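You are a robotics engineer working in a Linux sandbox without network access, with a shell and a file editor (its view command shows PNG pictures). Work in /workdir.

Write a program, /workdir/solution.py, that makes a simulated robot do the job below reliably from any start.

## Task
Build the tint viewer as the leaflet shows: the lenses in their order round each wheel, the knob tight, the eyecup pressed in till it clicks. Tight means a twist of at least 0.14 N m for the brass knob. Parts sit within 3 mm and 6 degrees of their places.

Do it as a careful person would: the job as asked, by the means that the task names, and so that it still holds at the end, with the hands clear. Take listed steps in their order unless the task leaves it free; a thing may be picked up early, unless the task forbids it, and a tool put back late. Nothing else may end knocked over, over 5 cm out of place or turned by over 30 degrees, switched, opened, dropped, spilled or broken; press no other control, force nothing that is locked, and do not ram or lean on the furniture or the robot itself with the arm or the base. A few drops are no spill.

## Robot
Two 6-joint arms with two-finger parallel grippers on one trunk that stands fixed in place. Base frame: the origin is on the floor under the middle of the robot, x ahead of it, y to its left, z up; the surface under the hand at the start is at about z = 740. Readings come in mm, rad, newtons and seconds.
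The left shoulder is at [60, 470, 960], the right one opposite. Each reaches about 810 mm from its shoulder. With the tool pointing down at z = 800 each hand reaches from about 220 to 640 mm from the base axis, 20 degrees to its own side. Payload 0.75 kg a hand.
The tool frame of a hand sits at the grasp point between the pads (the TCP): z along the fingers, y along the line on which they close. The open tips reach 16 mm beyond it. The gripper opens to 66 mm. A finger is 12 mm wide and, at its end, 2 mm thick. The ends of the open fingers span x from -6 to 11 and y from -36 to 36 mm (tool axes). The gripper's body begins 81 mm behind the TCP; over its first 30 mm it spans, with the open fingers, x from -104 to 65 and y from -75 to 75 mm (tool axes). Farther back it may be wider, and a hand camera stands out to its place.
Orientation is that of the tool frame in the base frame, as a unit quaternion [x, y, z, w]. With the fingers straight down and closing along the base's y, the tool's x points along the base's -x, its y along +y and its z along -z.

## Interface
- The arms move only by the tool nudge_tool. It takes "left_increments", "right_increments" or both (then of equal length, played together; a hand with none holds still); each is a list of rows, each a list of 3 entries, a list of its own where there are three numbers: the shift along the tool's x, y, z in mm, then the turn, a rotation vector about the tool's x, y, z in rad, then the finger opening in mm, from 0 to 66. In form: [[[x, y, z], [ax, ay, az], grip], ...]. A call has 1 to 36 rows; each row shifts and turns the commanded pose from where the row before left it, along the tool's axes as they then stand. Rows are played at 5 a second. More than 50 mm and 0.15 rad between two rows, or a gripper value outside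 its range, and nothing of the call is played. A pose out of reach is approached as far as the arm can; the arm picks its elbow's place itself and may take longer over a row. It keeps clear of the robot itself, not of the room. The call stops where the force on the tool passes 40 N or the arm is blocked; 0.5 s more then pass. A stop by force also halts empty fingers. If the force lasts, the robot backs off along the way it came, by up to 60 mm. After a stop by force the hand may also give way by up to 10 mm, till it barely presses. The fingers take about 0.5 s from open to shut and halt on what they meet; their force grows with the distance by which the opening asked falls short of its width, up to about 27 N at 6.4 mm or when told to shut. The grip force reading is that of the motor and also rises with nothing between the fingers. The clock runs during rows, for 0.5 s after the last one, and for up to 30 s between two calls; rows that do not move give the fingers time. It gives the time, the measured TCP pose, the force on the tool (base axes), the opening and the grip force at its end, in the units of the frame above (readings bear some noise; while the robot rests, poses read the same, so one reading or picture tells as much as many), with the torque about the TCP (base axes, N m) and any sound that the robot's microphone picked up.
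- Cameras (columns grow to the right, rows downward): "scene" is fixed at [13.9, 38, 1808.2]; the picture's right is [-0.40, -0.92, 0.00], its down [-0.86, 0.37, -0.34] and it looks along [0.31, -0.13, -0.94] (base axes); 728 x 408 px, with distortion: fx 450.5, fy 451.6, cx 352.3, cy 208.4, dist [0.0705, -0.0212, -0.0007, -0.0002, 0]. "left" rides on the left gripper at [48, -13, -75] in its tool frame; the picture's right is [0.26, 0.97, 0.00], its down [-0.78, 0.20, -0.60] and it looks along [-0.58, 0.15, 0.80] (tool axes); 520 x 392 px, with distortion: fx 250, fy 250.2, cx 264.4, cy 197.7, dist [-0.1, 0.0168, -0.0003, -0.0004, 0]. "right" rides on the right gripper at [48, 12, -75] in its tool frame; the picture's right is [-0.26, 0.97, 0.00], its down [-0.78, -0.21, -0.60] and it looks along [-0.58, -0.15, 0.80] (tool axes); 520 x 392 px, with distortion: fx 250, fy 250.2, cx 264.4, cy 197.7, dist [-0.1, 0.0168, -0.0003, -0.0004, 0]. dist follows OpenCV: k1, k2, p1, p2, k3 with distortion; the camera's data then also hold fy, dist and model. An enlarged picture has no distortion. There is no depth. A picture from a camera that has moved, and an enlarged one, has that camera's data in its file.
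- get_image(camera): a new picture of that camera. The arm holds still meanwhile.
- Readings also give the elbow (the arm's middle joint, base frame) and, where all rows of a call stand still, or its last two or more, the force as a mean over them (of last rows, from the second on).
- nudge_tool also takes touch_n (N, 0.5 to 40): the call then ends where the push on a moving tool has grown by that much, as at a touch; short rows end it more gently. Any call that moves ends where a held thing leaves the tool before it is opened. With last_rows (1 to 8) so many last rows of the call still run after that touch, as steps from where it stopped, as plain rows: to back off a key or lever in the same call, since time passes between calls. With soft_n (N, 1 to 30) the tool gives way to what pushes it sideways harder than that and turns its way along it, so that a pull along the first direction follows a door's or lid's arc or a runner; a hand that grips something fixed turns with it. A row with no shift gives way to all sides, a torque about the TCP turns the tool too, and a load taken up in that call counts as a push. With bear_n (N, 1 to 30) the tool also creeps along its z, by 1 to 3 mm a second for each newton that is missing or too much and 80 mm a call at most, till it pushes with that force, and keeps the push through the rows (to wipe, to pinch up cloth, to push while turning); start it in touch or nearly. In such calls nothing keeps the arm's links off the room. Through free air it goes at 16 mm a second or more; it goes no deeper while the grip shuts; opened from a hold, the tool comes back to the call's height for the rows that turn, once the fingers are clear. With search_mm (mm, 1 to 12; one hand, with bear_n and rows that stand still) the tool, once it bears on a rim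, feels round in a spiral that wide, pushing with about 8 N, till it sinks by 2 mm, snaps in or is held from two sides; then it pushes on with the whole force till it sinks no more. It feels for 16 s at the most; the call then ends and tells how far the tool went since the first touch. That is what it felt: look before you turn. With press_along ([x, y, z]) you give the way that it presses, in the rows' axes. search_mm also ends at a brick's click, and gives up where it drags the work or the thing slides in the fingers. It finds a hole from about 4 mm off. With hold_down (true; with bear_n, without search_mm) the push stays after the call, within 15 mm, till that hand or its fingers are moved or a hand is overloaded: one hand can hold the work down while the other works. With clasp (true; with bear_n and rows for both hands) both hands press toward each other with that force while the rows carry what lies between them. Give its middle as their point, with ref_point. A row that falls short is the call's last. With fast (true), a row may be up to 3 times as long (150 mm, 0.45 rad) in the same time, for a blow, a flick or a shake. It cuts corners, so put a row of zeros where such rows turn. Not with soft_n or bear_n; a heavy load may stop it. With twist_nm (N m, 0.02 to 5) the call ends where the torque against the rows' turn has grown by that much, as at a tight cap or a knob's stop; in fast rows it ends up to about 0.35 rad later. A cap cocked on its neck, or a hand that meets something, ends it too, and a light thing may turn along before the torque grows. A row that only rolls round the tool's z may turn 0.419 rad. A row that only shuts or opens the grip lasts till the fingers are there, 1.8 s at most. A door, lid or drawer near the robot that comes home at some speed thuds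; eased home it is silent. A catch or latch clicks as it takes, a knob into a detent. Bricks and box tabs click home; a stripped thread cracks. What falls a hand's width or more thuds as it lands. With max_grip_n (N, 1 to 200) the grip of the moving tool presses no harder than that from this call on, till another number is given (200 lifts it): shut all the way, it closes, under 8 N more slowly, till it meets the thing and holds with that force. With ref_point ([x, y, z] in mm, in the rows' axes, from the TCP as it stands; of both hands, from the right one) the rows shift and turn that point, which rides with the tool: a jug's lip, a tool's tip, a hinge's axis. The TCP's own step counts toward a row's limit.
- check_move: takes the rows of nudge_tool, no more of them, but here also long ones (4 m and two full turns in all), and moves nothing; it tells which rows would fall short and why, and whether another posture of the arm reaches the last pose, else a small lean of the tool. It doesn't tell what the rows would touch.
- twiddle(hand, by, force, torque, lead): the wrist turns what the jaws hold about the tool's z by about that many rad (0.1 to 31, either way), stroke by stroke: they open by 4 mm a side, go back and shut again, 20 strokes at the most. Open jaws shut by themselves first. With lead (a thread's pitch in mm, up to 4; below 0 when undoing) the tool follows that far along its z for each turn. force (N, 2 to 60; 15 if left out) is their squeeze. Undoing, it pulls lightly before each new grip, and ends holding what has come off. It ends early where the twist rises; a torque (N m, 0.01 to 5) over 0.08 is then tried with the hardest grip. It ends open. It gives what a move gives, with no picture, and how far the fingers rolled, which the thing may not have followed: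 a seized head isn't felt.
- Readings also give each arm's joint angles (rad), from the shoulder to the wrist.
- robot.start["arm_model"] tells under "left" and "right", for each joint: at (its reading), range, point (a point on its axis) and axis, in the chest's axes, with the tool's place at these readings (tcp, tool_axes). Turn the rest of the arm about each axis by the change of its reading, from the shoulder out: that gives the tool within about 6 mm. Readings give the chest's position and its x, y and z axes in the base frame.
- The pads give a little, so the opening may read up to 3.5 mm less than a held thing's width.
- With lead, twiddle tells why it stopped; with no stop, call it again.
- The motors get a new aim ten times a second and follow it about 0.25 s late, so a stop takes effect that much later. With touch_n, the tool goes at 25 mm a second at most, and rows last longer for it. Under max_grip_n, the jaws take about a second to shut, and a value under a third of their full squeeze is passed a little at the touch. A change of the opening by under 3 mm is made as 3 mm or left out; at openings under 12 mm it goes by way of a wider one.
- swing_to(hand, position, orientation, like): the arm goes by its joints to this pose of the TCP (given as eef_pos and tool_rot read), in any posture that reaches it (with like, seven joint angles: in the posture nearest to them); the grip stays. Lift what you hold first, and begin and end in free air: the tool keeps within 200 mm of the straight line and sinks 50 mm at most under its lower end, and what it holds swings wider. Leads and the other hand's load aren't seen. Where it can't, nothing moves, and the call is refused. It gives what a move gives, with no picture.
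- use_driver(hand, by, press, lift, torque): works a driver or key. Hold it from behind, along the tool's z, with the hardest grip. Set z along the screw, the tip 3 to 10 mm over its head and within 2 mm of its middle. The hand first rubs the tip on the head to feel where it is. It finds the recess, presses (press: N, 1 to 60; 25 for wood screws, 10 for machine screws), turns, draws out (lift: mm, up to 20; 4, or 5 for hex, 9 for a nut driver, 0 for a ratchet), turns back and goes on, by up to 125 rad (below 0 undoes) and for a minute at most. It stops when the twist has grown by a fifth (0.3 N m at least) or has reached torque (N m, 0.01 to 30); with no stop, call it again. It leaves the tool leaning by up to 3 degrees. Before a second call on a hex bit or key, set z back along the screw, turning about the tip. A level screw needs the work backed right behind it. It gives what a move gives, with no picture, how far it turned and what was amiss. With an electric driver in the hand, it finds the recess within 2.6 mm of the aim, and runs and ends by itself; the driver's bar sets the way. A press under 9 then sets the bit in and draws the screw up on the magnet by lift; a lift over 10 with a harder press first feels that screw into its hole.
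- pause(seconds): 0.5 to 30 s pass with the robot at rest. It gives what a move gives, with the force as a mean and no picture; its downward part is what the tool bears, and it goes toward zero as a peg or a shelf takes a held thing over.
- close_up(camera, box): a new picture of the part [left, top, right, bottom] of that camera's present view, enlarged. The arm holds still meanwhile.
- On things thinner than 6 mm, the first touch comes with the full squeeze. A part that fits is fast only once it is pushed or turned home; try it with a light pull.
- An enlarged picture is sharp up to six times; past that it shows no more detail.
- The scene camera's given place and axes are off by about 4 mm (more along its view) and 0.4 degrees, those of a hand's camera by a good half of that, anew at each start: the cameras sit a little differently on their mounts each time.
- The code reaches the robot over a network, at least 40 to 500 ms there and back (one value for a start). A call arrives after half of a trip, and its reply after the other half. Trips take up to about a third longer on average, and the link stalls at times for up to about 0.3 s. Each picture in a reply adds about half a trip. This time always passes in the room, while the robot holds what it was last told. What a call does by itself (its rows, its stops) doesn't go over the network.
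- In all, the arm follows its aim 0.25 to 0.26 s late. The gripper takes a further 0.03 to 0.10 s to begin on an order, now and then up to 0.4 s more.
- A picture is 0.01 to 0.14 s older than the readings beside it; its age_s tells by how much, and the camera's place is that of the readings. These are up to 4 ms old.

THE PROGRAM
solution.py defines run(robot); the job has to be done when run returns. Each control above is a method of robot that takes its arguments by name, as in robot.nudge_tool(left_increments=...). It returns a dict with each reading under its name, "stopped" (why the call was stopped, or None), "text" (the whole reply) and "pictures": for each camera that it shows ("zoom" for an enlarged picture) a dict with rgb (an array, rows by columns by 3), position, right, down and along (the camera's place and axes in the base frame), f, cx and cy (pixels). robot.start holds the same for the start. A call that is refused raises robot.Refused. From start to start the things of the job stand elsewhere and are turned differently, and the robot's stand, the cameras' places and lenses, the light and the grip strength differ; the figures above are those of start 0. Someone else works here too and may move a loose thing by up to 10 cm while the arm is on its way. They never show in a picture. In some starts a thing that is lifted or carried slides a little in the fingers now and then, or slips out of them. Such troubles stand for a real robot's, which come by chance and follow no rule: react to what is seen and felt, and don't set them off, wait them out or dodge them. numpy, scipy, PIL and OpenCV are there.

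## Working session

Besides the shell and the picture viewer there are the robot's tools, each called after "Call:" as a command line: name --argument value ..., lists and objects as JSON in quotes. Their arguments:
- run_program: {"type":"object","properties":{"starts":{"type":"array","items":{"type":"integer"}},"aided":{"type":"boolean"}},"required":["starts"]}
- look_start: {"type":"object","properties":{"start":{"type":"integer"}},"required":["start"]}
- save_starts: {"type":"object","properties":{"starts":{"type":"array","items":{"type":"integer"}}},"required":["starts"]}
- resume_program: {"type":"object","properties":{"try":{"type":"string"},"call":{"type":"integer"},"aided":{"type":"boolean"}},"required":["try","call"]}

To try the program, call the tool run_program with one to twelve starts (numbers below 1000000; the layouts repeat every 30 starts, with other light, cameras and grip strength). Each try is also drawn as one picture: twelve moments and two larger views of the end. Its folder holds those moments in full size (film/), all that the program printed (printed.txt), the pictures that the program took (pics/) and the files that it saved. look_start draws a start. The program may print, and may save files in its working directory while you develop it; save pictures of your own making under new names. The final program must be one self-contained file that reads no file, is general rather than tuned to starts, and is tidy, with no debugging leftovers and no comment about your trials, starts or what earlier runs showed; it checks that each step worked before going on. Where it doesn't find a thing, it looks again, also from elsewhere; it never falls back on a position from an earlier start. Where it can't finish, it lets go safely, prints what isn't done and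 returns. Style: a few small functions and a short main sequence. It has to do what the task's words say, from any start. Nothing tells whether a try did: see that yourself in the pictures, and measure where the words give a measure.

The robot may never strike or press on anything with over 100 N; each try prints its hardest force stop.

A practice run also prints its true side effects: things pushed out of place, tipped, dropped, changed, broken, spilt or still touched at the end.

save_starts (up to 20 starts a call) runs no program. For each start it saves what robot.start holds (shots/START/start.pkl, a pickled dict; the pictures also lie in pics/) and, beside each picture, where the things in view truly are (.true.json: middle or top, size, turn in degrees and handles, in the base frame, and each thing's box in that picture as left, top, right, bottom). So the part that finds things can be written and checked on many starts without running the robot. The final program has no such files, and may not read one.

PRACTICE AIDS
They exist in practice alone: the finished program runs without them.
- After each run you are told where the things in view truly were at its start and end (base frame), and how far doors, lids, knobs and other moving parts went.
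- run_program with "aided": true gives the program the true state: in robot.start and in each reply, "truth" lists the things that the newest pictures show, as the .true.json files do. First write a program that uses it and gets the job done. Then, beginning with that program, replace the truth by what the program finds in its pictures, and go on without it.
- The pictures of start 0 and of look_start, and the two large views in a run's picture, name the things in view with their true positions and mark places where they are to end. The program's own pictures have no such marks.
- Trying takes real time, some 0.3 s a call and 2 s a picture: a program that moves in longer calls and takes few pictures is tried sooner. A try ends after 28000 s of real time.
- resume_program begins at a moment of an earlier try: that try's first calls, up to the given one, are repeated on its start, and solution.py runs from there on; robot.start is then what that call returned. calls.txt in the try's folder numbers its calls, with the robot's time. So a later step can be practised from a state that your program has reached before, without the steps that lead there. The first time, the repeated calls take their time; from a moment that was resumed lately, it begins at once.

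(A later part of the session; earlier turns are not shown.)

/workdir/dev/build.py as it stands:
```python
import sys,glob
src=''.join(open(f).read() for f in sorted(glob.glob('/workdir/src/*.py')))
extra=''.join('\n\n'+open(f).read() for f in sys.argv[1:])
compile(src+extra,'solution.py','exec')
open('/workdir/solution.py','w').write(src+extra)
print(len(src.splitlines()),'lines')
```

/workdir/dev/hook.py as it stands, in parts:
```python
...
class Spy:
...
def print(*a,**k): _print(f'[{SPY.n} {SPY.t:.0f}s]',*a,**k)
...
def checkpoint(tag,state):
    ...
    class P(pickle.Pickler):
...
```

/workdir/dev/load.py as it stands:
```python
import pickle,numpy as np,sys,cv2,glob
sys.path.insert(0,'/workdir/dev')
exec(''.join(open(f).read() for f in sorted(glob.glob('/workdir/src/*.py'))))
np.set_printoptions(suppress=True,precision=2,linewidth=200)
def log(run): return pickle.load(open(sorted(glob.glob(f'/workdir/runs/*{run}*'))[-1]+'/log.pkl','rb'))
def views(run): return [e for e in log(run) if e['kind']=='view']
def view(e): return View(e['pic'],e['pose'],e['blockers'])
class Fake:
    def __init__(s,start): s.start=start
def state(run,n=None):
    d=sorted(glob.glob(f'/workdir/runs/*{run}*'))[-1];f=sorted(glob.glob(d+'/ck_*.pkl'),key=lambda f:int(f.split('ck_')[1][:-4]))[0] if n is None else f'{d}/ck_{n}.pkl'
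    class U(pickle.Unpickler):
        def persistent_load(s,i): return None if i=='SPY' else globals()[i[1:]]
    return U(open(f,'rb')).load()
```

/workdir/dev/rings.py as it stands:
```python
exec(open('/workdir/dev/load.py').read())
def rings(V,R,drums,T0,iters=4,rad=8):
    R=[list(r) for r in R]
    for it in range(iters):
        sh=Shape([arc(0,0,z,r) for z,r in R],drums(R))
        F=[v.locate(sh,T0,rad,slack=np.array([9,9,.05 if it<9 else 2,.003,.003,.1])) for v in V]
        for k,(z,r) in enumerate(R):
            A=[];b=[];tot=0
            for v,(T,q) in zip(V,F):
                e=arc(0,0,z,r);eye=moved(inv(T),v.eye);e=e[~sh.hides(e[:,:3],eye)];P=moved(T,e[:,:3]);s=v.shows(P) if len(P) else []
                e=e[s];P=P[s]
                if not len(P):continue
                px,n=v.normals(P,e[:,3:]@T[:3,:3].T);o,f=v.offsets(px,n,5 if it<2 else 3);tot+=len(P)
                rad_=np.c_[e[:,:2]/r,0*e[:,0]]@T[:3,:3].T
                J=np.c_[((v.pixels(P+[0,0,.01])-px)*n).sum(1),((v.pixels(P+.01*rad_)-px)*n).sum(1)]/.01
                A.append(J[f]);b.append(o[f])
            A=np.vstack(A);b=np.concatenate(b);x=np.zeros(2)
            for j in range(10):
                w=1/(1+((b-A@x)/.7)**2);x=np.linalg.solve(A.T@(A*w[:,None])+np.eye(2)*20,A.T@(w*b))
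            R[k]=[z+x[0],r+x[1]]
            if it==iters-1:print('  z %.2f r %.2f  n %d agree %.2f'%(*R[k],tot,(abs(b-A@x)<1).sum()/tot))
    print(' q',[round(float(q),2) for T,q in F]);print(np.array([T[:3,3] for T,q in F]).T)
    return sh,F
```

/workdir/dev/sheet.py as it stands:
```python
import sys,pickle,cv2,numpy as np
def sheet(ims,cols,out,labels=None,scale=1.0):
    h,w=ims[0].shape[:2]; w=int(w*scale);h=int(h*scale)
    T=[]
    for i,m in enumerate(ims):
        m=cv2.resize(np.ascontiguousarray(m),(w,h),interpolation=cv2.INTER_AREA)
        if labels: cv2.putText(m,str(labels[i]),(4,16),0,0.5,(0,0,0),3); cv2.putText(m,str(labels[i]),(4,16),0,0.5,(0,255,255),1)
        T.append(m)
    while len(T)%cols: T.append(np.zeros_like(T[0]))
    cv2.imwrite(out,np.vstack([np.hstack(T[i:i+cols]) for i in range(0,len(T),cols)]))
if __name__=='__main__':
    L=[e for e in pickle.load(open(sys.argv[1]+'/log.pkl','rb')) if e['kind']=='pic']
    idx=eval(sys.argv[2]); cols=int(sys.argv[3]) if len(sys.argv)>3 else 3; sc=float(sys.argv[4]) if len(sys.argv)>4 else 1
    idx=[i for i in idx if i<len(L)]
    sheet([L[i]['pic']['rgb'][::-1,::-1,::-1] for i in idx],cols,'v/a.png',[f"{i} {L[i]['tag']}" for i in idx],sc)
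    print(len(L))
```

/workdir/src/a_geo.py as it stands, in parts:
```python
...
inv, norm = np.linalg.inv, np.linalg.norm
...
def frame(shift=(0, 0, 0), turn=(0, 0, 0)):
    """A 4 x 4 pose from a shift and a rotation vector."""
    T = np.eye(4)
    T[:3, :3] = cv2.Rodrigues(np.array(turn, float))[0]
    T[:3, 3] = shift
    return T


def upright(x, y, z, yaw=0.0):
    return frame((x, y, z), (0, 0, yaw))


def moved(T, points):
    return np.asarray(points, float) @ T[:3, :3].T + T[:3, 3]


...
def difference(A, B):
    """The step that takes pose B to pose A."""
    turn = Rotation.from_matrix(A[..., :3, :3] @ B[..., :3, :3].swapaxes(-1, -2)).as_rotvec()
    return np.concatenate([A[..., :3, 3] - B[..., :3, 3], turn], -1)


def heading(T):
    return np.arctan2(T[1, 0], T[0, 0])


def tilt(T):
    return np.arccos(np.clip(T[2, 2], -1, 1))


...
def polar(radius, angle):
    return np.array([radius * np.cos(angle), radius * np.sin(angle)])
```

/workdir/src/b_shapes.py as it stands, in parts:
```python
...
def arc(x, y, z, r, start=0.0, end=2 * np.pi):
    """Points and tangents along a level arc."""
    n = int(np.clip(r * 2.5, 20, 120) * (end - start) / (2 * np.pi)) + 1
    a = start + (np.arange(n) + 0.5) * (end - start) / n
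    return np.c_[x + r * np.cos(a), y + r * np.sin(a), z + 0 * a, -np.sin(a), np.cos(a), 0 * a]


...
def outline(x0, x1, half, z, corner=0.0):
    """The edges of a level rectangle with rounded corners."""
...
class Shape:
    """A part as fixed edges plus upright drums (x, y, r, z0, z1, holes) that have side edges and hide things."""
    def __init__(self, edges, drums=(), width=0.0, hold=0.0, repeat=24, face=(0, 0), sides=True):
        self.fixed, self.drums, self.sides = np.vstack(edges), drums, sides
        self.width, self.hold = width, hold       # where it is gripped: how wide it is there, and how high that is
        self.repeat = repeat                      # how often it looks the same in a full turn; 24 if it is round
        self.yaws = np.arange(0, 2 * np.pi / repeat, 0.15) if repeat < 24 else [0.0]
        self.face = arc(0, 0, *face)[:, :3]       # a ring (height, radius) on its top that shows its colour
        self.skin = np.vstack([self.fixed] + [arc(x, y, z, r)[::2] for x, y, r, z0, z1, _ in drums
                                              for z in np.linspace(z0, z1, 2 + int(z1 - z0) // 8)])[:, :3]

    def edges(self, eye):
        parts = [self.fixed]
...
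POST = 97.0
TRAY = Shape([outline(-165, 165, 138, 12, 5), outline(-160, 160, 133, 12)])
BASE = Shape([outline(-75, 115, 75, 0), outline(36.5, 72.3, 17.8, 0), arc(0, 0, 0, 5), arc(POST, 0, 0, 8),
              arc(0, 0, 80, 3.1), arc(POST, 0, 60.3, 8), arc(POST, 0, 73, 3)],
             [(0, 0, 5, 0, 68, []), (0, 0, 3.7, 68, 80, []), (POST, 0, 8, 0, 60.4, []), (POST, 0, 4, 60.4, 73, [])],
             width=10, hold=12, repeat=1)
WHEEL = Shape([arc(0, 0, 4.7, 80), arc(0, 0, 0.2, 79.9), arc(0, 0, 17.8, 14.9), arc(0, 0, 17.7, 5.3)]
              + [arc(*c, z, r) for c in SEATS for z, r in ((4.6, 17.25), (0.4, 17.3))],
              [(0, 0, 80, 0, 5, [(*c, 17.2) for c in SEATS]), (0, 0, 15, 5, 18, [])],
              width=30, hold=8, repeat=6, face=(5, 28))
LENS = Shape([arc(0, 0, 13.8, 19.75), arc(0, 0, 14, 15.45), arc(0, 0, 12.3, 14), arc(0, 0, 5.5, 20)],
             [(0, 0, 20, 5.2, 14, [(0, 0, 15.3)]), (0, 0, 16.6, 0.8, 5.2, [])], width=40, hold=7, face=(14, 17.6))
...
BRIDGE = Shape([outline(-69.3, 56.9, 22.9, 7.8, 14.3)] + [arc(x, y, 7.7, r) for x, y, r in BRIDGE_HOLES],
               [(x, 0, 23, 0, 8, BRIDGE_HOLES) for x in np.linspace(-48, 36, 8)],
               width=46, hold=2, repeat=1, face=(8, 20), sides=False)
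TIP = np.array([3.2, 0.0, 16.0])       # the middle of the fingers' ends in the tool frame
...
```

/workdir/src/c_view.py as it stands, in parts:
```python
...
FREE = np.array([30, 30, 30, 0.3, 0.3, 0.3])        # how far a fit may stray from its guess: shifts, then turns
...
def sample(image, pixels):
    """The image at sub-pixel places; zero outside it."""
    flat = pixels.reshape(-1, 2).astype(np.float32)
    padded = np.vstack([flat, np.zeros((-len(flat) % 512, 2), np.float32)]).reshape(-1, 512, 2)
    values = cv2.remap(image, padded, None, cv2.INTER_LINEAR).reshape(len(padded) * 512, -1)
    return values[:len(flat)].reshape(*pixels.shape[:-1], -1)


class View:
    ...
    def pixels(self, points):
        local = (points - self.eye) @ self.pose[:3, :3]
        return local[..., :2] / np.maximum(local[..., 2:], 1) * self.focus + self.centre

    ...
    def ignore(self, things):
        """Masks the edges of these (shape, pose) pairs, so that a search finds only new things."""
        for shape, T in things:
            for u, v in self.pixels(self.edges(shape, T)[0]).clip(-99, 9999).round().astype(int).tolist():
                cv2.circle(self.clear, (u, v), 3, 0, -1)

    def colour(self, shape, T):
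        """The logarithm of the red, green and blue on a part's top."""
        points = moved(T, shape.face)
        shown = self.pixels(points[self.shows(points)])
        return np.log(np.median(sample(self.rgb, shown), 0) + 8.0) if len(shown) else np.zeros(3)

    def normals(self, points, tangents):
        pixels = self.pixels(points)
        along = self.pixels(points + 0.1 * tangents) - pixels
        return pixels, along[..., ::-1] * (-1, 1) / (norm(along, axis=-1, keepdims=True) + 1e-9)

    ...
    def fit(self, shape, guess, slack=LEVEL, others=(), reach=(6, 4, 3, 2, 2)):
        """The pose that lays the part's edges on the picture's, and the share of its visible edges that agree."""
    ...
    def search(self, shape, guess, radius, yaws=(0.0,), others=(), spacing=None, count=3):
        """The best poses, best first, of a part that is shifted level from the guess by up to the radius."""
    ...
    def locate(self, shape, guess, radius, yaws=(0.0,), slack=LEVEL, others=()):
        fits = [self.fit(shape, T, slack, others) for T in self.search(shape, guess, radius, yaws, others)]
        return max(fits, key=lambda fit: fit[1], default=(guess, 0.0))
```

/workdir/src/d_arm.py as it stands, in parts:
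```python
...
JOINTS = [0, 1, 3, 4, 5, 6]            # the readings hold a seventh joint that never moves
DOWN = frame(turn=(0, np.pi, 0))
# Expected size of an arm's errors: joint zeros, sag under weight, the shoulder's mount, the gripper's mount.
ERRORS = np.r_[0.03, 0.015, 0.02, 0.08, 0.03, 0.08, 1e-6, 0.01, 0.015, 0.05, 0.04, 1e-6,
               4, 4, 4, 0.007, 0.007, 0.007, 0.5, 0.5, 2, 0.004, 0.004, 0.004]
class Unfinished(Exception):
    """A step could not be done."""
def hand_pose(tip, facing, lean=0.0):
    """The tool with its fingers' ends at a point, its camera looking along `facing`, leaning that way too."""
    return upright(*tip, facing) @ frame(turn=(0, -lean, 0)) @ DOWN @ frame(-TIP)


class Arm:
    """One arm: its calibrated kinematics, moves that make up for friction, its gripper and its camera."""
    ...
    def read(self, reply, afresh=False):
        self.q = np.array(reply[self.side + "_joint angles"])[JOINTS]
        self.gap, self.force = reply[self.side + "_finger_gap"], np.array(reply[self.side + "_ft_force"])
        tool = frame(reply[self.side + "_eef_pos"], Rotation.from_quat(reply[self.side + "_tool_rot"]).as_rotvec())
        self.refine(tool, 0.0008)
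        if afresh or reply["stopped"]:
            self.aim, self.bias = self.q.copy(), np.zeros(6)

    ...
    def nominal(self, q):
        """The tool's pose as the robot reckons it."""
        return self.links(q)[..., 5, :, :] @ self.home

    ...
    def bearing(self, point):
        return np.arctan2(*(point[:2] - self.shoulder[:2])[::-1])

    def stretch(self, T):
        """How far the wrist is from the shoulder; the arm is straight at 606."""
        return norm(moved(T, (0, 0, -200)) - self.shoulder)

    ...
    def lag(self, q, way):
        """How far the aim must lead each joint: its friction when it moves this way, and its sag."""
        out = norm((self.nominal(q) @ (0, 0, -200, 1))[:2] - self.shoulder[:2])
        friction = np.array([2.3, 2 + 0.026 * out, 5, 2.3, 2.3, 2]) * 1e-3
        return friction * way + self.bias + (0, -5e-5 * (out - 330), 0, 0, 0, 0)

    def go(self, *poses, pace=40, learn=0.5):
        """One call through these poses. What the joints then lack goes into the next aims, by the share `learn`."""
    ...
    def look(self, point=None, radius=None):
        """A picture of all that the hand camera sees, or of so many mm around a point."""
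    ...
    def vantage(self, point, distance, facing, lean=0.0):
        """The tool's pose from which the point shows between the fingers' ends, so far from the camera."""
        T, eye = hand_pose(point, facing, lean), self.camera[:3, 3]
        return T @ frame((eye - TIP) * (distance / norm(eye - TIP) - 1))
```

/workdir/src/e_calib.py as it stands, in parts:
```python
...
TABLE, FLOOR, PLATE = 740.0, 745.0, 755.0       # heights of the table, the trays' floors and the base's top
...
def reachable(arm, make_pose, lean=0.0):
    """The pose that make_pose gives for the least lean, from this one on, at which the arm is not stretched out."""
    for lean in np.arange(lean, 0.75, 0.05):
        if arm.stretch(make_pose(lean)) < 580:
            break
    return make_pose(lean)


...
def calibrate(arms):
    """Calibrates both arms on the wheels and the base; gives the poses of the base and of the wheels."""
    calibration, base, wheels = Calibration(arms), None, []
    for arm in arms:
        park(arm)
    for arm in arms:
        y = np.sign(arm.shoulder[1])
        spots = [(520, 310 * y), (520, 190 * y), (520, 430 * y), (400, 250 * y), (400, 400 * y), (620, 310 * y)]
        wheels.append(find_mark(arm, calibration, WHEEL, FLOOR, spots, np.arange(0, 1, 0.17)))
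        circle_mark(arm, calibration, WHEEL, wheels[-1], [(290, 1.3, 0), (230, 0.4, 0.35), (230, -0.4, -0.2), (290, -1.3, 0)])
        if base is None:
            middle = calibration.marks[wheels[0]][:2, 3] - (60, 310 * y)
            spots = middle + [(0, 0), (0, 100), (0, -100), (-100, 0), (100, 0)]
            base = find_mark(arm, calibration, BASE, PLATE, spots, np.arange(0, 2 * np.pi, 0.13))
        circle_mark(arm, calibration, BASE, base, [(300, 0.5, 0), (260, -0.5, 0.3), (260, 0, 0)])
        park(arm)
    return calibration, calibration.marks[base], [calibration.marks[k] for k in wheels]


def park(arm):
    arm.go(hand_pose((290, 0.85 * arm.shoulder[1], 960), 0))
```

```bash
cd /workdir && sed -i 's/            A=np.vstack(A);b=np.concatenate(b);x=np.zeros(2)/            if not A: print("none",k);continue\n            A=np.vstack(A);b=np.concatenate(b);x=np.zeros(2)/' dev/rings.py && cat > /tmp/r.py <<'E'
exec(open('/workdir/dev/rings.py').read())
W=views('017_start0')
def draw(V,sh,F,ims):
    for v,(T,q) in zip(V,F):
        im=np.ascontiguousarray(v.rgb[:,:,::-1])
        for u in v.pixels(v.edges(sh,T)[0]):cv2.circle(im,(int(u[0]*16),int(u[1]*16)),14,(0,255,0),-1,16,4)
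        ims.append(im[::-1,::-1])
ims=[]
print('eyecup');V=[view(e) for e in W[0:5]]
sh,F=rings(V,[(27.5,20),(28,18.5),(25,14),(5.3,20),(2,14)],lambda R:[(0,0,R[3][1],R[3][0],R[2][0],[(0,0,R[2][1])]),(0,0,R[0][1],R[2][0],R[0][0],[(0,0,18)]),(0,0,17,2,5.2,[(0,0,14)])],upright(491,-294,745),6,12);draw(V[:1]+V[2:],sh,F[:1]+F[2:],ims)
print('knob');V=[view(e) for e in W[5:10]]
sh,F=rings(V,[(12,13.5),(10.5,15),(0,14.7)],lambda R:[(0,0,15,0,10.6,[])],upright(367,-294,751));draw(V[:1]+V[2:],sh,F[:1]+F[2:],ims)
print('lens');V=[view(e) for e in W[10:15]]
sh,F=rings(V,[(13.8,19.75),(14,15.45),(12.3,14),(5.5,20)],lambda R:LENS.drums,upright(366,-423,745));draw(V[:1]+V[2:],sh,F[:1]+F[2:],ims)
from sheet import sheet
sheet(ims,4,'v/a.png',['']*12,.8)
E
python3 /tmp/r.py
```

```text
eyecup
  z 28.18 r 20.41  n 260 agree 0.95
  z 28.61 r 17.88  n 225 agree 0.92
  z 24.58 r 13.89  n 175 agree 0.95
  z 7.01 r 20.45  n 123 agree 0.91
  z 3.62 r 13.87  n 68 agree 0.96
 q [0.98, 0.97, 0.94, 0.97, 0.91]
[[ 493.65  493.3   493.66  493.95  493.04]
 [-295.42 -295.98 -295.16 -295.38 -295.52]
 [ 745.    745.01  745.01  745.    744.98]]
knob
  z 11.75 r 13.36  n 170 agree 0.99
  z 10.24 r 14.83  n 190 agree 0.92
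  z -0.13 r 14.59  n 61 agree 0.89
 q [0.9, 0.94, 0.95, 0.95, 0.85]
[[ 367.65  368.16  367.72  368.48  366.63]
 [-292.58 -293.85 -291.13 -292.18 -292.08]
 [ 751.    751.    750.99  751.01  750.99]]
lens
  z 13.56 r 19.91  n 250 agree 1.00
  z 14.10 r 15.39  n 195 agree 0.98
  z 12.11 r 14.09  n 174 agree 0.87
  z 5.99 r 19.89  n 116 agree 0.85
 q [0.95, 0.97, 0.92, 0.92, 0.92]
[[ 366.31  366.21  366.5   367.06  366.58]
 [-422.83 -423.57 -422.05 -422.93 -422.6 ]
 [ 745.    745.    744.98  745.02  745.  ]]
```

```bash
cd /workdir && cat > /tmp/r.py <<'E'
exec(open('/workdir/dev/load.py').read())
W=views('017_start0');ims=[]
for e in W[15:18]:
    v=view(e);T,q=v.locate(BRIDGE,upright(496,37,751),14,np.arange(-.1,.11,.05),slack=np.array([9,9,9,.01,.01,.1]));print(q,T[:3,3],np.degrees(heading(T)))
    # edge energy versus depth for outline and big hole
    for nm,f in(('out',lambda z:outline(-69.3,56.9,22.9,z,14.3)),('hole',lambda z:arc(0,0,z,17.2))):
        row=[]
        for z in np.arange(-3,9,.5):
            E=f(z);eye=moved(inv(T),v.eye);out=np.c_[E[:,4],-E[:,3]];out*=np.sign((out*E[:,:2]).sum(1))[:,None]
            facing=(out*(eye[:2]-E[:,:2])).sum(1)/norm(eye[:2]-E[:,:2],axis=1)*(1 if nm=='out' else -1)
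            E=E[facing>.6];px,n=v.normals(moved(T,E[:,:3]),E[:,3:]@T[:3,:3].T)
            row.append(np.median(norm(sample(v.image,px+.5*n)-sample(v.image,px-.5*n),axis=1)))
        print(nm,dict(zip(np.arange(-3,9,.5).tolist(),np.round(row).astype(int).tolist())))
    im=np.ascontiguousarray(v.rgb[:,:,::-1])
    for u in v.pixels(v.edges(BRIDGE,T)[0]):cv2.circle(im,(int(u[0]*16),int(u[1]*16)),8,(0,255,0),-1,16,4)
    ims.append(im[::-1,::-1])
from sheet import sheet
sheet(ims[1:],2,'v/a.png',['']*12,1.6)
E
python3 /tmp/r.py
```

```text
0.6573033707865169 [505.71  37.14 753.07] 0.2958487941327645
out {-3.0: 4, -2.5: 4, -2.0: 5, -1.5: 6, -1.0: 8, -0.5: 10, 0.0: 11, 0.5: 11, 1.0: 12, 1.5: 12, 2.0: 12, 2.5: 12, 3.0: 13, 3.5: 13, 4.0: 13, 4.5: 13, 5.0: 13, 5.5: 13, 6.0: 14, 6.5: 16, 7.0: 18, 7.5: 22, 8.0: 23, 8.5: 21}
hole {-3.0: 18, -2.5: 17, -2.0: 15, -1.5: 12, -1.0: 9, -0.5: 7, 0.0: 6, 0.5: 5, 1.0: 5, 1.5: 6, 2.0: 13, 2.5: 31, 3.0: 40, 3.5: 29, 4.0: 15, 4.5: 10, 5.0: 6, 5.5: 4, 6.0: 5, 6.5: 8, 7.0: 13, 7.5: 26, 8.0: 39, 8.5: 46}
0.6797752808988764 [505.32  37.7  752.65] 0.6648401566383757
out {-3.0: 8, -2.5: 8, -2.0: 7, -1.5: 7, -1.0: 7, -0.5: 5, 0.0: 4, 0.5: 5, 1.0: 13, 1.5: 19, 2.0: 17, 2.5: 12, 3.0: 8, 3.5: 4, 4.0: 3, 4.5: 4, 5.0: 6, 5.5: 8, 6.0: 13, 6.5: 20, 7.0: 27, 7.5: 31, 8.0: 25, 8.5: 14}
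hole {-3.0: 8, -2.5: 5, -2.0: 3, -1.5: 2, -1.0: 2, -0.5: 1, 0.0: 1, 0.5: 2, 1.0: 3, 1.5: 3, 2.0: 7, 2.5: 22, 3.0: 37, 3.5: 31, 4.0: 18, 4.5: 7, 5.0: 4, 5.5: 3, 6.0: 3, 6.5: 5, 7.0: 8, 7.5: 21, 8.0: 42, 8.5: 54}
0.735632183908046 [505.07  36.16 751.58] 0.036821420431859986
out {-3.0: 4, -2.5: 4, -2.0: 3, -1.5: 3, -1.0: 3, -0.5: 2, 0.0: 2, 0.5: 3, 1.0: 6, 1.5: 11, 2.0: 19, 2.5: 17, 3.0: 13, 3.5: 9, 4.0: 4, 4.5: 2, 5.0: 1, 5.5: 2, 6.0: 3, 6.5: 7, 7.0: 16, 7.5: 29, 8.0: 32, 8.5: 13}
hole {-3.0: 5, -2.5: 6, -2.0: 6, -1.5: 6, -1.0: 6, -0.5: 6, 0.0: 5, 0.5: 5, 1.0: 5, 1.5: 13, 2.0: 30, 2.5: 44, 3.0: 31, 3.5: 10, 4.0: 5, 4.5: 3, 5.0: 3, 5.5: 4, 6.0: 4, 6.5: 11, 7.0: 30, 7.5: 41, 8.0: 34, 8.5: 11}
```

```bash
cd /workdir && python3 - <<'E'
p='/workdir/src/b_shapes.py';s=open(p).read()
a=s.index('LENS = Shape');b=s.index('TIP = ')
s=s[:a]+'''LENS = Shape([arc(0, 0, 13.5, 19.9), arc(0, 0, 14, 15.4), arc(0, 0, 12.1, 14.1), arc(0, 0, 5.9, 19.9)],
             [(0, 0, 20, 5.5, 14, [(0, 0, 15.3)]), (0, 0, 16.6, 0.8, 5.5, [])], width=40, hold=7, face=(14, 17.6))
SPACER = Shape([arc(0, 0, 7.75, 12.85), arc(0, 0, 7.05, 5.3), arc(0, 0, 0.3, 13)],
               [(0, 0, 13, 0, 8, [(0, 0, 6)])], width=26, hold=1.5, face=(8, 9.5))
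KNOB = Shape([arc(0, 0, 12, 13.4), arc(0, 0, 10.5, 14.85), arc(0, 0, 0.1, 14.7)],
             [(0, 0, 15, 0, 10.6, [])], width=30, hold=3, face=(12, 9))
EYECUP = Shape([arc(0, 0, z, r) for z, r in ((27.6, 20.4), (28, 17.9), (24, 13.9), (6.4, 20.45), (3, 13.9))],
               [(0, 0, 20.45, 6.4, 24, [(0, 0, 13.9)]), (0, 0, 20.45, 24, 27.6, [(0, 0, 18)]),
                (0, 0, 17, 3, 6.4, [(0, 0, 13.9)])], width=41, hold=10, face=(28, 19))
BRIDGE_HOLES = [(-54, 0, 5.1), (0, 0, 17.2), (POST - 54, 0, 4.3)]
BRIDGE = Shape([outline(-69.3, 56.9, 22.9, 5.7, 14.3), arc(0, 0, 0.6, 17.2)] + [arc(x, y, 5.9, r) for x, y, r in BRIDGE_HOLES],
               [(x, 0, 23, 0, 6, BRIDGE_HOLES) for x in np.linspace(-48, 36, 8)],
               width=46, hold=0, repeat=1, face=(6, 20), sides=False)

'''+s[b:]
open(p,'w').write(s)
E
cat > /tmp/r.py <<'E'
exec(open('/workdir/dev/load.py').read())
K=((LENS,745,'lens'),(SPACER,751,'spacer'),(KNOB,750,'knob'),(EYECUP,745,'eyecup'))
for run in('015_start0','015_start17'):
  for e in views(run):
    names=[f['name'] for f in e['fits']]
    if 'KNOB' in names and 'SPACER' in names and e['pic']['f']>700:
        v=view(e);g=e['fits'][0]['guess'];b=max(e['fits'],key=lambda f:f['q'])['T']
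        F=[v.locate(sh,upright(*b[:2,3],z),9,slack=FREE) for sh,z,n in K]
        print(e['n'],[(n,round(float(q),2),round(T[2,3]),round(np.degrees(tilt(T)))) for (T,q),(sh,z,n) in zip(F,K)],b[:2,3].round())
E
python3 /tmp/r.py
```

```text
41 [('lens', 0.95, 746, 0), ('spacer', 0.36, 766, 14), ('knob', 0.4, 752, 2), ('eyecup', 0.28, 742, 4)] [363. 167.]
42 [('lens', 0.95, 746, 0), ('spacer', 0.32, 770, 15), ('knob', 0.46, 760, 1), ('eyecup', 0.26, 739, 1)] [364.  98.]
43 [('lens', 0.89, 746, 0), ('spacer', 0.37, 762, 13), ('knob', 0.39, 760, 0), ('eyecup', 0.23, 739, 1)] [362. 234.]
44 [('lens', 0.78, 741, 0), ('spacer', 0.36, 758, 9), ('knob', 0.47, 755, 0), ('eyecup', 0.29, 740, 3)] [275. 297.]
45 [('lens', 0.9, 746, 3), ('spacer', 0.35, 751, 3), ('knob', 0.49, 747, 1), ('eyecup', 0.34, 745, 2)] [295.  98.]
46 [('lens', 0.95, 747, 0), ('spacer', 0.32, 749, 3), ('knob', 0.68, 761, 17), ('eyecup', 0.35, 744, 4)] [294. 166.]
47 [('lens', 0.27, 729, 14), ('spacer', 0.88, 753, 2), ('knob', 0.48, 735, 2), ('eyecup', 0.18, 734, 3)] [296.  36.]
51 [('lens', 0.18, 737, 2), ('spacer', 0.92, 751, 2), ('knob', 0.49, 732, 3), ('eyecup', 0.16, 737, 2)] [367.  36.]
52 [('lens', 0.32, 742, 5), ('spacer', 0.42, 742, 10), ('knob', 0.35, 763, 4), ('eyecup', 0.27, 747, 1)] [650.   9.]
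53 [('lens', 0.33, 753, 1), ('spacer', 0.35, 745, 14), ('knob', 0.34, 744, 2), ('eyecup', 0.27, 759, 3)] [660.   9.]
57 [('lens', 0.93, 746, 0), ('spacer', 0.42, 764, 13), ('knob', 0.49, 760, 1), ('eyecup', 0.31, 745, 3)] [ 366. -423.]
58 [('lens', 0.81, 745, 1), ('spacer', 0.35, 751, 8), ('knob', 0.76, 761, 17), ('eyecup', 0.36, 744, 2)] [ 297. -424.]
59 [('lens', 0.51, 743, 3), ('spacer', 0.4, 758, 8), ('knob', 0.73, 761, 3), ('eyecup', 0.35, 740, 3)] [ 295. -355.]
60 [('lens', 0.24, 737, 4), ('spacer', 0.28, 735, 7), ('knob', 0.26, 753, 4), ('eyecup', 0.23, 744, 2)] [ 277. -533.]
61 [('lens', 0.81, 746, 0), ('spacer', 0.34, 763, 12), ('knob', 0.43, 757, 6), ('eyecup', 0.32, 736, 2)] [ 366. -497.]
62 [('lens', 0.33, 750, 8), ('spacer', 0.44, 755, 11), ('knob', 0.47, 736, 0), ('eyecup', 0.95, 745, 0)] [ 498. -293.]
63 [('lens', 0.83, 746, 0), ('spacer', 0.4, 751, 19), ('knob', 0.52, 762, 0), ('eyecup', 0.3, 742, 1)] [ 425. -288.]
64 [('lens', 0.24, 734, 10), ('spacer', 0.94, 753, 2), ('knob', 0.36, 740, 5), ('eyecup', 0.19, 731, 2)] [ 297. -294.]
65 [('lens', 0.29, 749, 3), ('spacer', 0.56, 767, 5), ('knob', 0.84, 751, 0), ('eyecup', 0.24, 752, 1)] [ 367. -293.]
66 [('lens', 0.93, 743, 9), ('spacer', 0.38, 770, 7), ('knob', 0.42, 758, 9), ('eyecup', 0.23, 740, 0)] [ 278. -547.]
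69 [('lens', 0.22, 746, 0), ('spacer', 0.28, 739, 9), ('knob', 0.3, 746, 5), ('eyecup', 0.27, 736, 2)] [ 663. -305.]
70 [('lens', 0.37, 742, 4), ('spacer', 0.37, 750, 5), ('knob', 0.44, 745, 3), ('eyecup', 0.27, 739, 1)] [673. -74.]
71 [('lens', 0.25, 740, 1), ('spacer', 0.33, 749, 2), ('knob', 0.29, 738, 4), ('eyecup', 0.28, 738, 5)] [ 665. -306.]
41 [('lens', 0.96, 746, 0), ('spacer', 0.37, 769, 11), ('knob', 0.47, 761, 1), ('eyecup', 0.3, 742, 6)] [464. 261.]
42 [('lens', 0.95, 746, 0), ('spacer', 0.5, 778, 16), ('knob', 0.44, 759, 10), ('eyecup', 0.27, 742, 2)] [463. 192.]
43 [('lens', 0.87, 746, 0), ('spacer', 0.37, 780, 9), ('knob', 0.44, 761, 0), ('eyecup', 0.28, 742, 5)] [463. 328.]
44 [('lens', 0.97, 746, 2), ('spacer', 0.38, 756, 6), ('knob', 0.51, 748, 3), ('eyecup', 0.33, 744, 1)] [394. 192.]
45 [('lens', 0.88, 744, 8), ('spacer', 0.41, 765, 6), ('knob', 0.44, 758, 8), ('eyecup', 0.26, 739, 5)] [394. 388.]
46 [('lens', 0.94, 746, 0), ('spacer', 0.37, 750, 12), ('knob', 0.47, 747, 6), ('eyecup', 0.32, 743, 5)] [386. 277.]
47 [('lens', 0.25, 733, 7), ('spacer', 0.91, 752, 2), ('knob', 0.38, 735, 5), ('eyecup', 0.19, 733, 1)] [395. 131.]
48 [('lens', 0.29, 719, 1), ('spacer', 0.88, 752, 2), ('knob', 0.46, 735, 2), ('eyecup', 0.21, 723, 4)] [465. 130.]
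52 [('lens', 0.26, 738, 1), ('spacer', 0.38, 750, 8), ('knob', 0.33, 764, 4), ('eyecup', 0.28, 743, 2)] [737. -51.]
56 [('lens', 0.92, 746, 0), ('spacer', 0.35, 766, 13), ('knob', 0.48, 760, 1), ('eyecup', 0.26, 745, 2)] [ 459. -338.]
57 [('lens', 0.58, 744, 5), ('spacer', 0.41, 763, 5), ('knob', 0.78, 760, 6), ('eyecup', 0.32, 739, 0)] [ 388. -270.]
58 [('lens', 0.71, 744, 7), ('spacer', 0.33, 762, 6), ('knob', 0.75, 761, 17), ('eyecup', 0.36, 742, 4)] [ 389. -339.]
59 [('lens', 0.79, 746, 0), ('spacer', 0.37, 783, 13), ('knob', 0.51, 745, 14), ('eyecup', 0.26, 738, 4)] [ 459. -270.]
60 [('lens', 0.94, 746, 0), ('spacer', 0.36, 758, 12), ('knob', 0.37, 761, 9), ('eyecup', 0.29, 741, 5)] [ 389. -407.]
61 [('lens', 0.25, 760, 3), ('spacer', 0.5, 756, 11), ('knob', 0.41, 735, 1), ('eyecup', 0.93, 745, 0)] [ 590. -209.]
62 [('lens', 0.82, 746, 0), ('spacer', 0.35, 765, 14), ('knob', 0.37, 755, 5), ('eyecup', 0.27, 737, 6)] [ 459. -406.]
63 [('lens', 0.22, 731, 8), ('spacer', 0.91, 753, 2), ('knob', 0.29, 740, 6), ('eyecup', 0.16, 732, 2)] [ 390. -208.]
64 [('lens', 0.26, 731, 9), ('spacer', 0.24, 749, 7), ('knob', 0.28, 739, 7), ('eyecup', 0.94, 745, 0)] [ 577. -216.]
67 [('lens', 0.35, 758, 3), ('spacer', 0.42, 761, 12), ('knob', 0.51, 735, 1), ('eyecup', 0.19, 742, 2)] [ 601. -205.]
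68 [('lens', 0.35, 736, 7), ('spacer', 0.56, 768, 3), ('knob', 0.9, 751, 1), ('eyecup', 0.21, 734, 2)] [ 505. -211.]
69 [('lens', 0.28, 745, 4), ('spacer', 0.27, 744, 2), ('knob', 0.25, 755, 7), ('eyecup', 0.22, 739, 1)] [ 737. -153.]
70 [('lens', 0.23, 750, 2), ('spacer', 0.32, 757, 1), ('knob', 0.3, 758, 3), ('eyecup', 0.2, 741, 4)] [ 715. -144.]
71 [('lens', 0.22, 746, 2), ('spacer', 0.35, 757, 4), ('knob', 0.33, 757, 4), ('eyecup', 0.24, 736, 1)] [ 718. -154.]
72 [('lens', 0.39, 754, 1), ('spacer', 0.42, 762, 12), ('knob', 0.46, 735, 1), ('eyecup', 0.94, 745, 0)] [ 591. -209.]
```

```bash
cd /workdir
cat > src/f_bench.py <<'E'


# ---------------------------------------------------------------- what is where

STOCK = {WHEEL: (2, FLOOR), BRIDGE: (1, FLOOR + 9), EYECUP: (1, FLOOR),       # how many there are, and how high they lie
         LENS: (12, FLOOR), KNOB: (1, FLOOR + 6), SPACER: (3, FLOOR + 6)}
COLOURS = {"green": (95, 175, 95), "brown": (115, 80, 60), "grey": (150, 150, 148), "red": (205, 55, 55),
           "orange": (235, 140, 70), "yellow": (235, 210, 70), "pink": (240, 160, 190), "purple": (135, 80, 175),
           "black": (50, 50, 50), "blue": (65, 100, 205), "teal": (50, 165, 155), "cream": (235, 228, 195)}
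CRUISE = 878.0                         # the height at which the fingers' ends pass over everything
COMPASS = polar(1, np.arange(120) * np.pi / 60)


class Mishap(Exception):
    """A step went wrong in a way that allows another try."""


class Part:
    """A thing that lies loose, or rides on a parent: another part or an arm."""

    def __init__(self, shape, T, colour=None):
        self.shape, self.local, self.parent, self.colour = shape, T, None, colour

    def pose(self):
        return self.local if self.parent is None else self.parent.pose() @ self.local

    def put(self, T, parent=None):
        self.parent, self.local = parent, T if parent is None else inv(parent.pose()) @ T


def extent(shape, T):
    """How far a part's footprint reaches in each direction of the compass."""
    return (moved(T, shape.skin)[:, :2] @ COMPASS).max(0)


def apart(a, b):
    """The gap between two footprints."""
    return (-a - np.roll(b, len(b) // 2)).max(-1)


def raised(T, height):
    return frame((0, 0, height)) @ T


def cruising(arm, T):
    """The pose above T at which the tool may travel, drawn in as far as the arm's reach demands."""
    T = raised(T, max(0, CRUISE - moved(T, TIP)[2]))
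    while arm.stretch(T) > 592:
        T = upright(*polar(-3, arm.bearing(moved(T, WRIST))), 0) @ T
    return T


class Bench:
    """The arms and all that is known about the things before them."""

    def __init__(self, arms):
        self.arms = arms
        self.calibration, base, wheels = calibrate(arms)
        self.base, self.stands = Part(BASE, base), []
        self.parts = [self.base] + [Part(WHEEL, T) for T in wheels]
        self.trays = [self.find_tray(arm, T) for arm, T in zip(arms, wheels)]

    def things(self, *but):
        return [(p.shape, p.pose()) for p in self.parts + self.stands if p not in but]

    def loose(self, shape):
        return [p for p in self.parts if p.shape is shape and not isinstance(p.parent, Part)]

    def travel(self, arm, T):
        """Takes one hand over everything to a pose, with the other one out of its way."""
        for other in self.arms:
            if other is not arm and norm(difference(other.pose(), parking(other))[:3]) > 40:
                other.go(cruising(other, other.pose()), parking(other))
        start = arm.pose()
        way = [cruising(arm, start), cruising(arm, T)] if norm(difference(T, start)[:2]) > 20 else []
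        if not arm.go(*[P for P, end in zip(way, (start, T)) if P[2, 3] > end[2, 3] + 8], T, learn=0.3):
            raise Mishap("the arm was stopped on its way")

    def watch(self, arm, point, distance, facing=None, lean=0.15):
        facing = arm.bearing(point) if facing is None else facing
        self.travel(arm, reachable(arm, lambda lean: arm.vantage(point, distance, facing, lean), lean))

    def find_tray(self, arm, wheel):
        guess = upright(*wheel[:2, 3] - (75, 49 * np.sign(arm.shoulder[1])), TABLE)
        for facing in (0, 0.7, -0.7):
            self.watch(arm, guess[:3, 3], 400, facing, -0.1)
            T, quality = arm.look().locate(TRAY, guess, 110, np.arange(-0.2, 0.21, 0.04), others=self.things())
            if quality > 0.45:
                return upright(*T[:2, 3], TABLE, heading(T))
        raise Unfinished("a tray is nowhere to be seen")

    def missing(self):
        return [shape for shape, (count, _) in STOCK.items() if sum(p.shape is shape for p in self.parts) < count]

    def is_new(self, T):
        return all(norm(difference(T, other)[:3]) > 14 for _, other in self.things())

    def inspect(self, arm, shape, guess):
        """Takes a close, slanting look at what may be a part, and notes it if it is one."""
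        point = moved(guess, shape.face.mean(0))
        self.watch(arm, point, 240)
        view = arm.look(point, shape.radius + 14)
        T, quality = view.locate(shape, guess, 12, (0, np.pi) if shape is BRIDGE else (0,), FREE, self.things())
        if quality > 0.68 and self.is_new(T):
            self.parts.append(Part(shape, settled(T), view.colour(shape, T)))

    def scan(self, arm, point, facing):
        """Searches one wide picture for the parts that are missing."""
        self.watch(arm, np.r_[point, FLOOR], 370, facing, 0.0)
        view = arm.look()
        for shape in self.missing():
            view.ignore(self.things() + [(TRAY, T) for T in self.trays])
            count, height = STOCK[shape]
            guesses = view.search(shape, upright(*point, height), 240, shape.yaws, spacing=4, count=count + 2)
            for T, quality in sorted((view.fit(shape, T) for T in guesses), key=lambda fit: -fit[1]):
                if quality > 0.5 and self.is_new(T) and shape in self.missing():
                    self.inspect(arm, shape, T)

    def survey(self, near=None):
        """Looks from one place after the other until all parts are known."""
        views = [] if near is None else [(near, turn) for turn in (0, 1, -1)]
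        for x, y, turn in ((-20, 0, 0), (0, -100, 0.5), (-60, 80, -0.6), (-60, -190, 0), (60, 0, 1), (60, -190, -0.6)):
            views += [(T[:2, 3] + (x, y * s), turn * s) for T, s in zip(self.trays, (1, -1))]
        for point, turn in views:
            if not self.missing():
                return
            arm = min(self.arms, key=lambda arm: norm(point - arm.shoulder[:2]))
            self.scan(arm, point, arm.bearing(point) + turn)
        if self.missing():
            raise Unfinished("a part is nowhere to be seen")


def settled(T):
    """T made level if it nearly is."""
    return upright(*T[:3, 3], heading(T)) if tilt(T) < 0.06 else T
E
python3 - <<'E'
p='/workdir/src/e_calib.py';s=open(p).read()
s=s.replace('''def park(arm):
    arm.go(hand_pose((290, 0.85 * arm.shoulder[1], 960), 0))
''','''def parking(arm):
    return hand_pose((290, 0.85 * arm.shoulder[1], 960), 0)
''').replace('park(arm)','arm.go(parking(arm))')
open(p,'w').write(s)
p='/workdir/src/d_arm.py';s=open(p).read()
s=s.replace("moved(T, (0, 0, -200))","moved(T, WRIST)").replace("(self.nominal(q) @ (0, 0, -200, 1))[:2]","moved(self.nominal(q), WRIST)[:2]")
s=s.replace("DOWN = frame(turn=(0, np.pi, 0))\n","DOWN = frame(turn=(0, np.pi, 0))\nWRIST = np.array([0.0, 0.0, -200.0])   # in the tool frame\n")
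open(p,'w').write(s)
p='/workdir/src/b_shapes.py';s=open(p).read()
s=s.replace('''(z1 - z0) // 8)])[:, :3]
''','''(z1 - z0) // 8)])[:, :3]
        self.radius = norm(self.skin[:, :2], axis=1).max()
''')
open(p,'w').write(s)
E
cat > /tmp/test.py <<'E'
def test(robot):
    arms=[Arm(robot,s) for s in('left','right')]
    b=Bench(arms)
    try: b.survey()
    finally:
        checkpoint('survey',b)
        nm={v:k for k,v in globals().items() if isinstance(v,Shape)}
        print('trays',[(T[:2,3].round(),round(np.degrees(heading(T)),1)) for T in b.trays])
        for p in b.parts: print(nm[p.shape],p.pose()[:3,3].round(),round(np.degrees(tilt(p.pose()))),None if p.colour is None else (np.exp(p.colour)-8).round())
        for k in range(12): print('.'*150)
    # leaflet
    arm=arms[0];c=(b.trays[0][:2,3]+b.trays[1][:2,3])/2
    b.watch(arm,np.r_[c+(200,0),760],330,-.5,.3);arm.look(np.r_[c+(260,0),790],190).rec['tag']='leaflet'
E
python3 dev/build.py dev/hook.py /tmp/test.py
```

```text
755 lines
```

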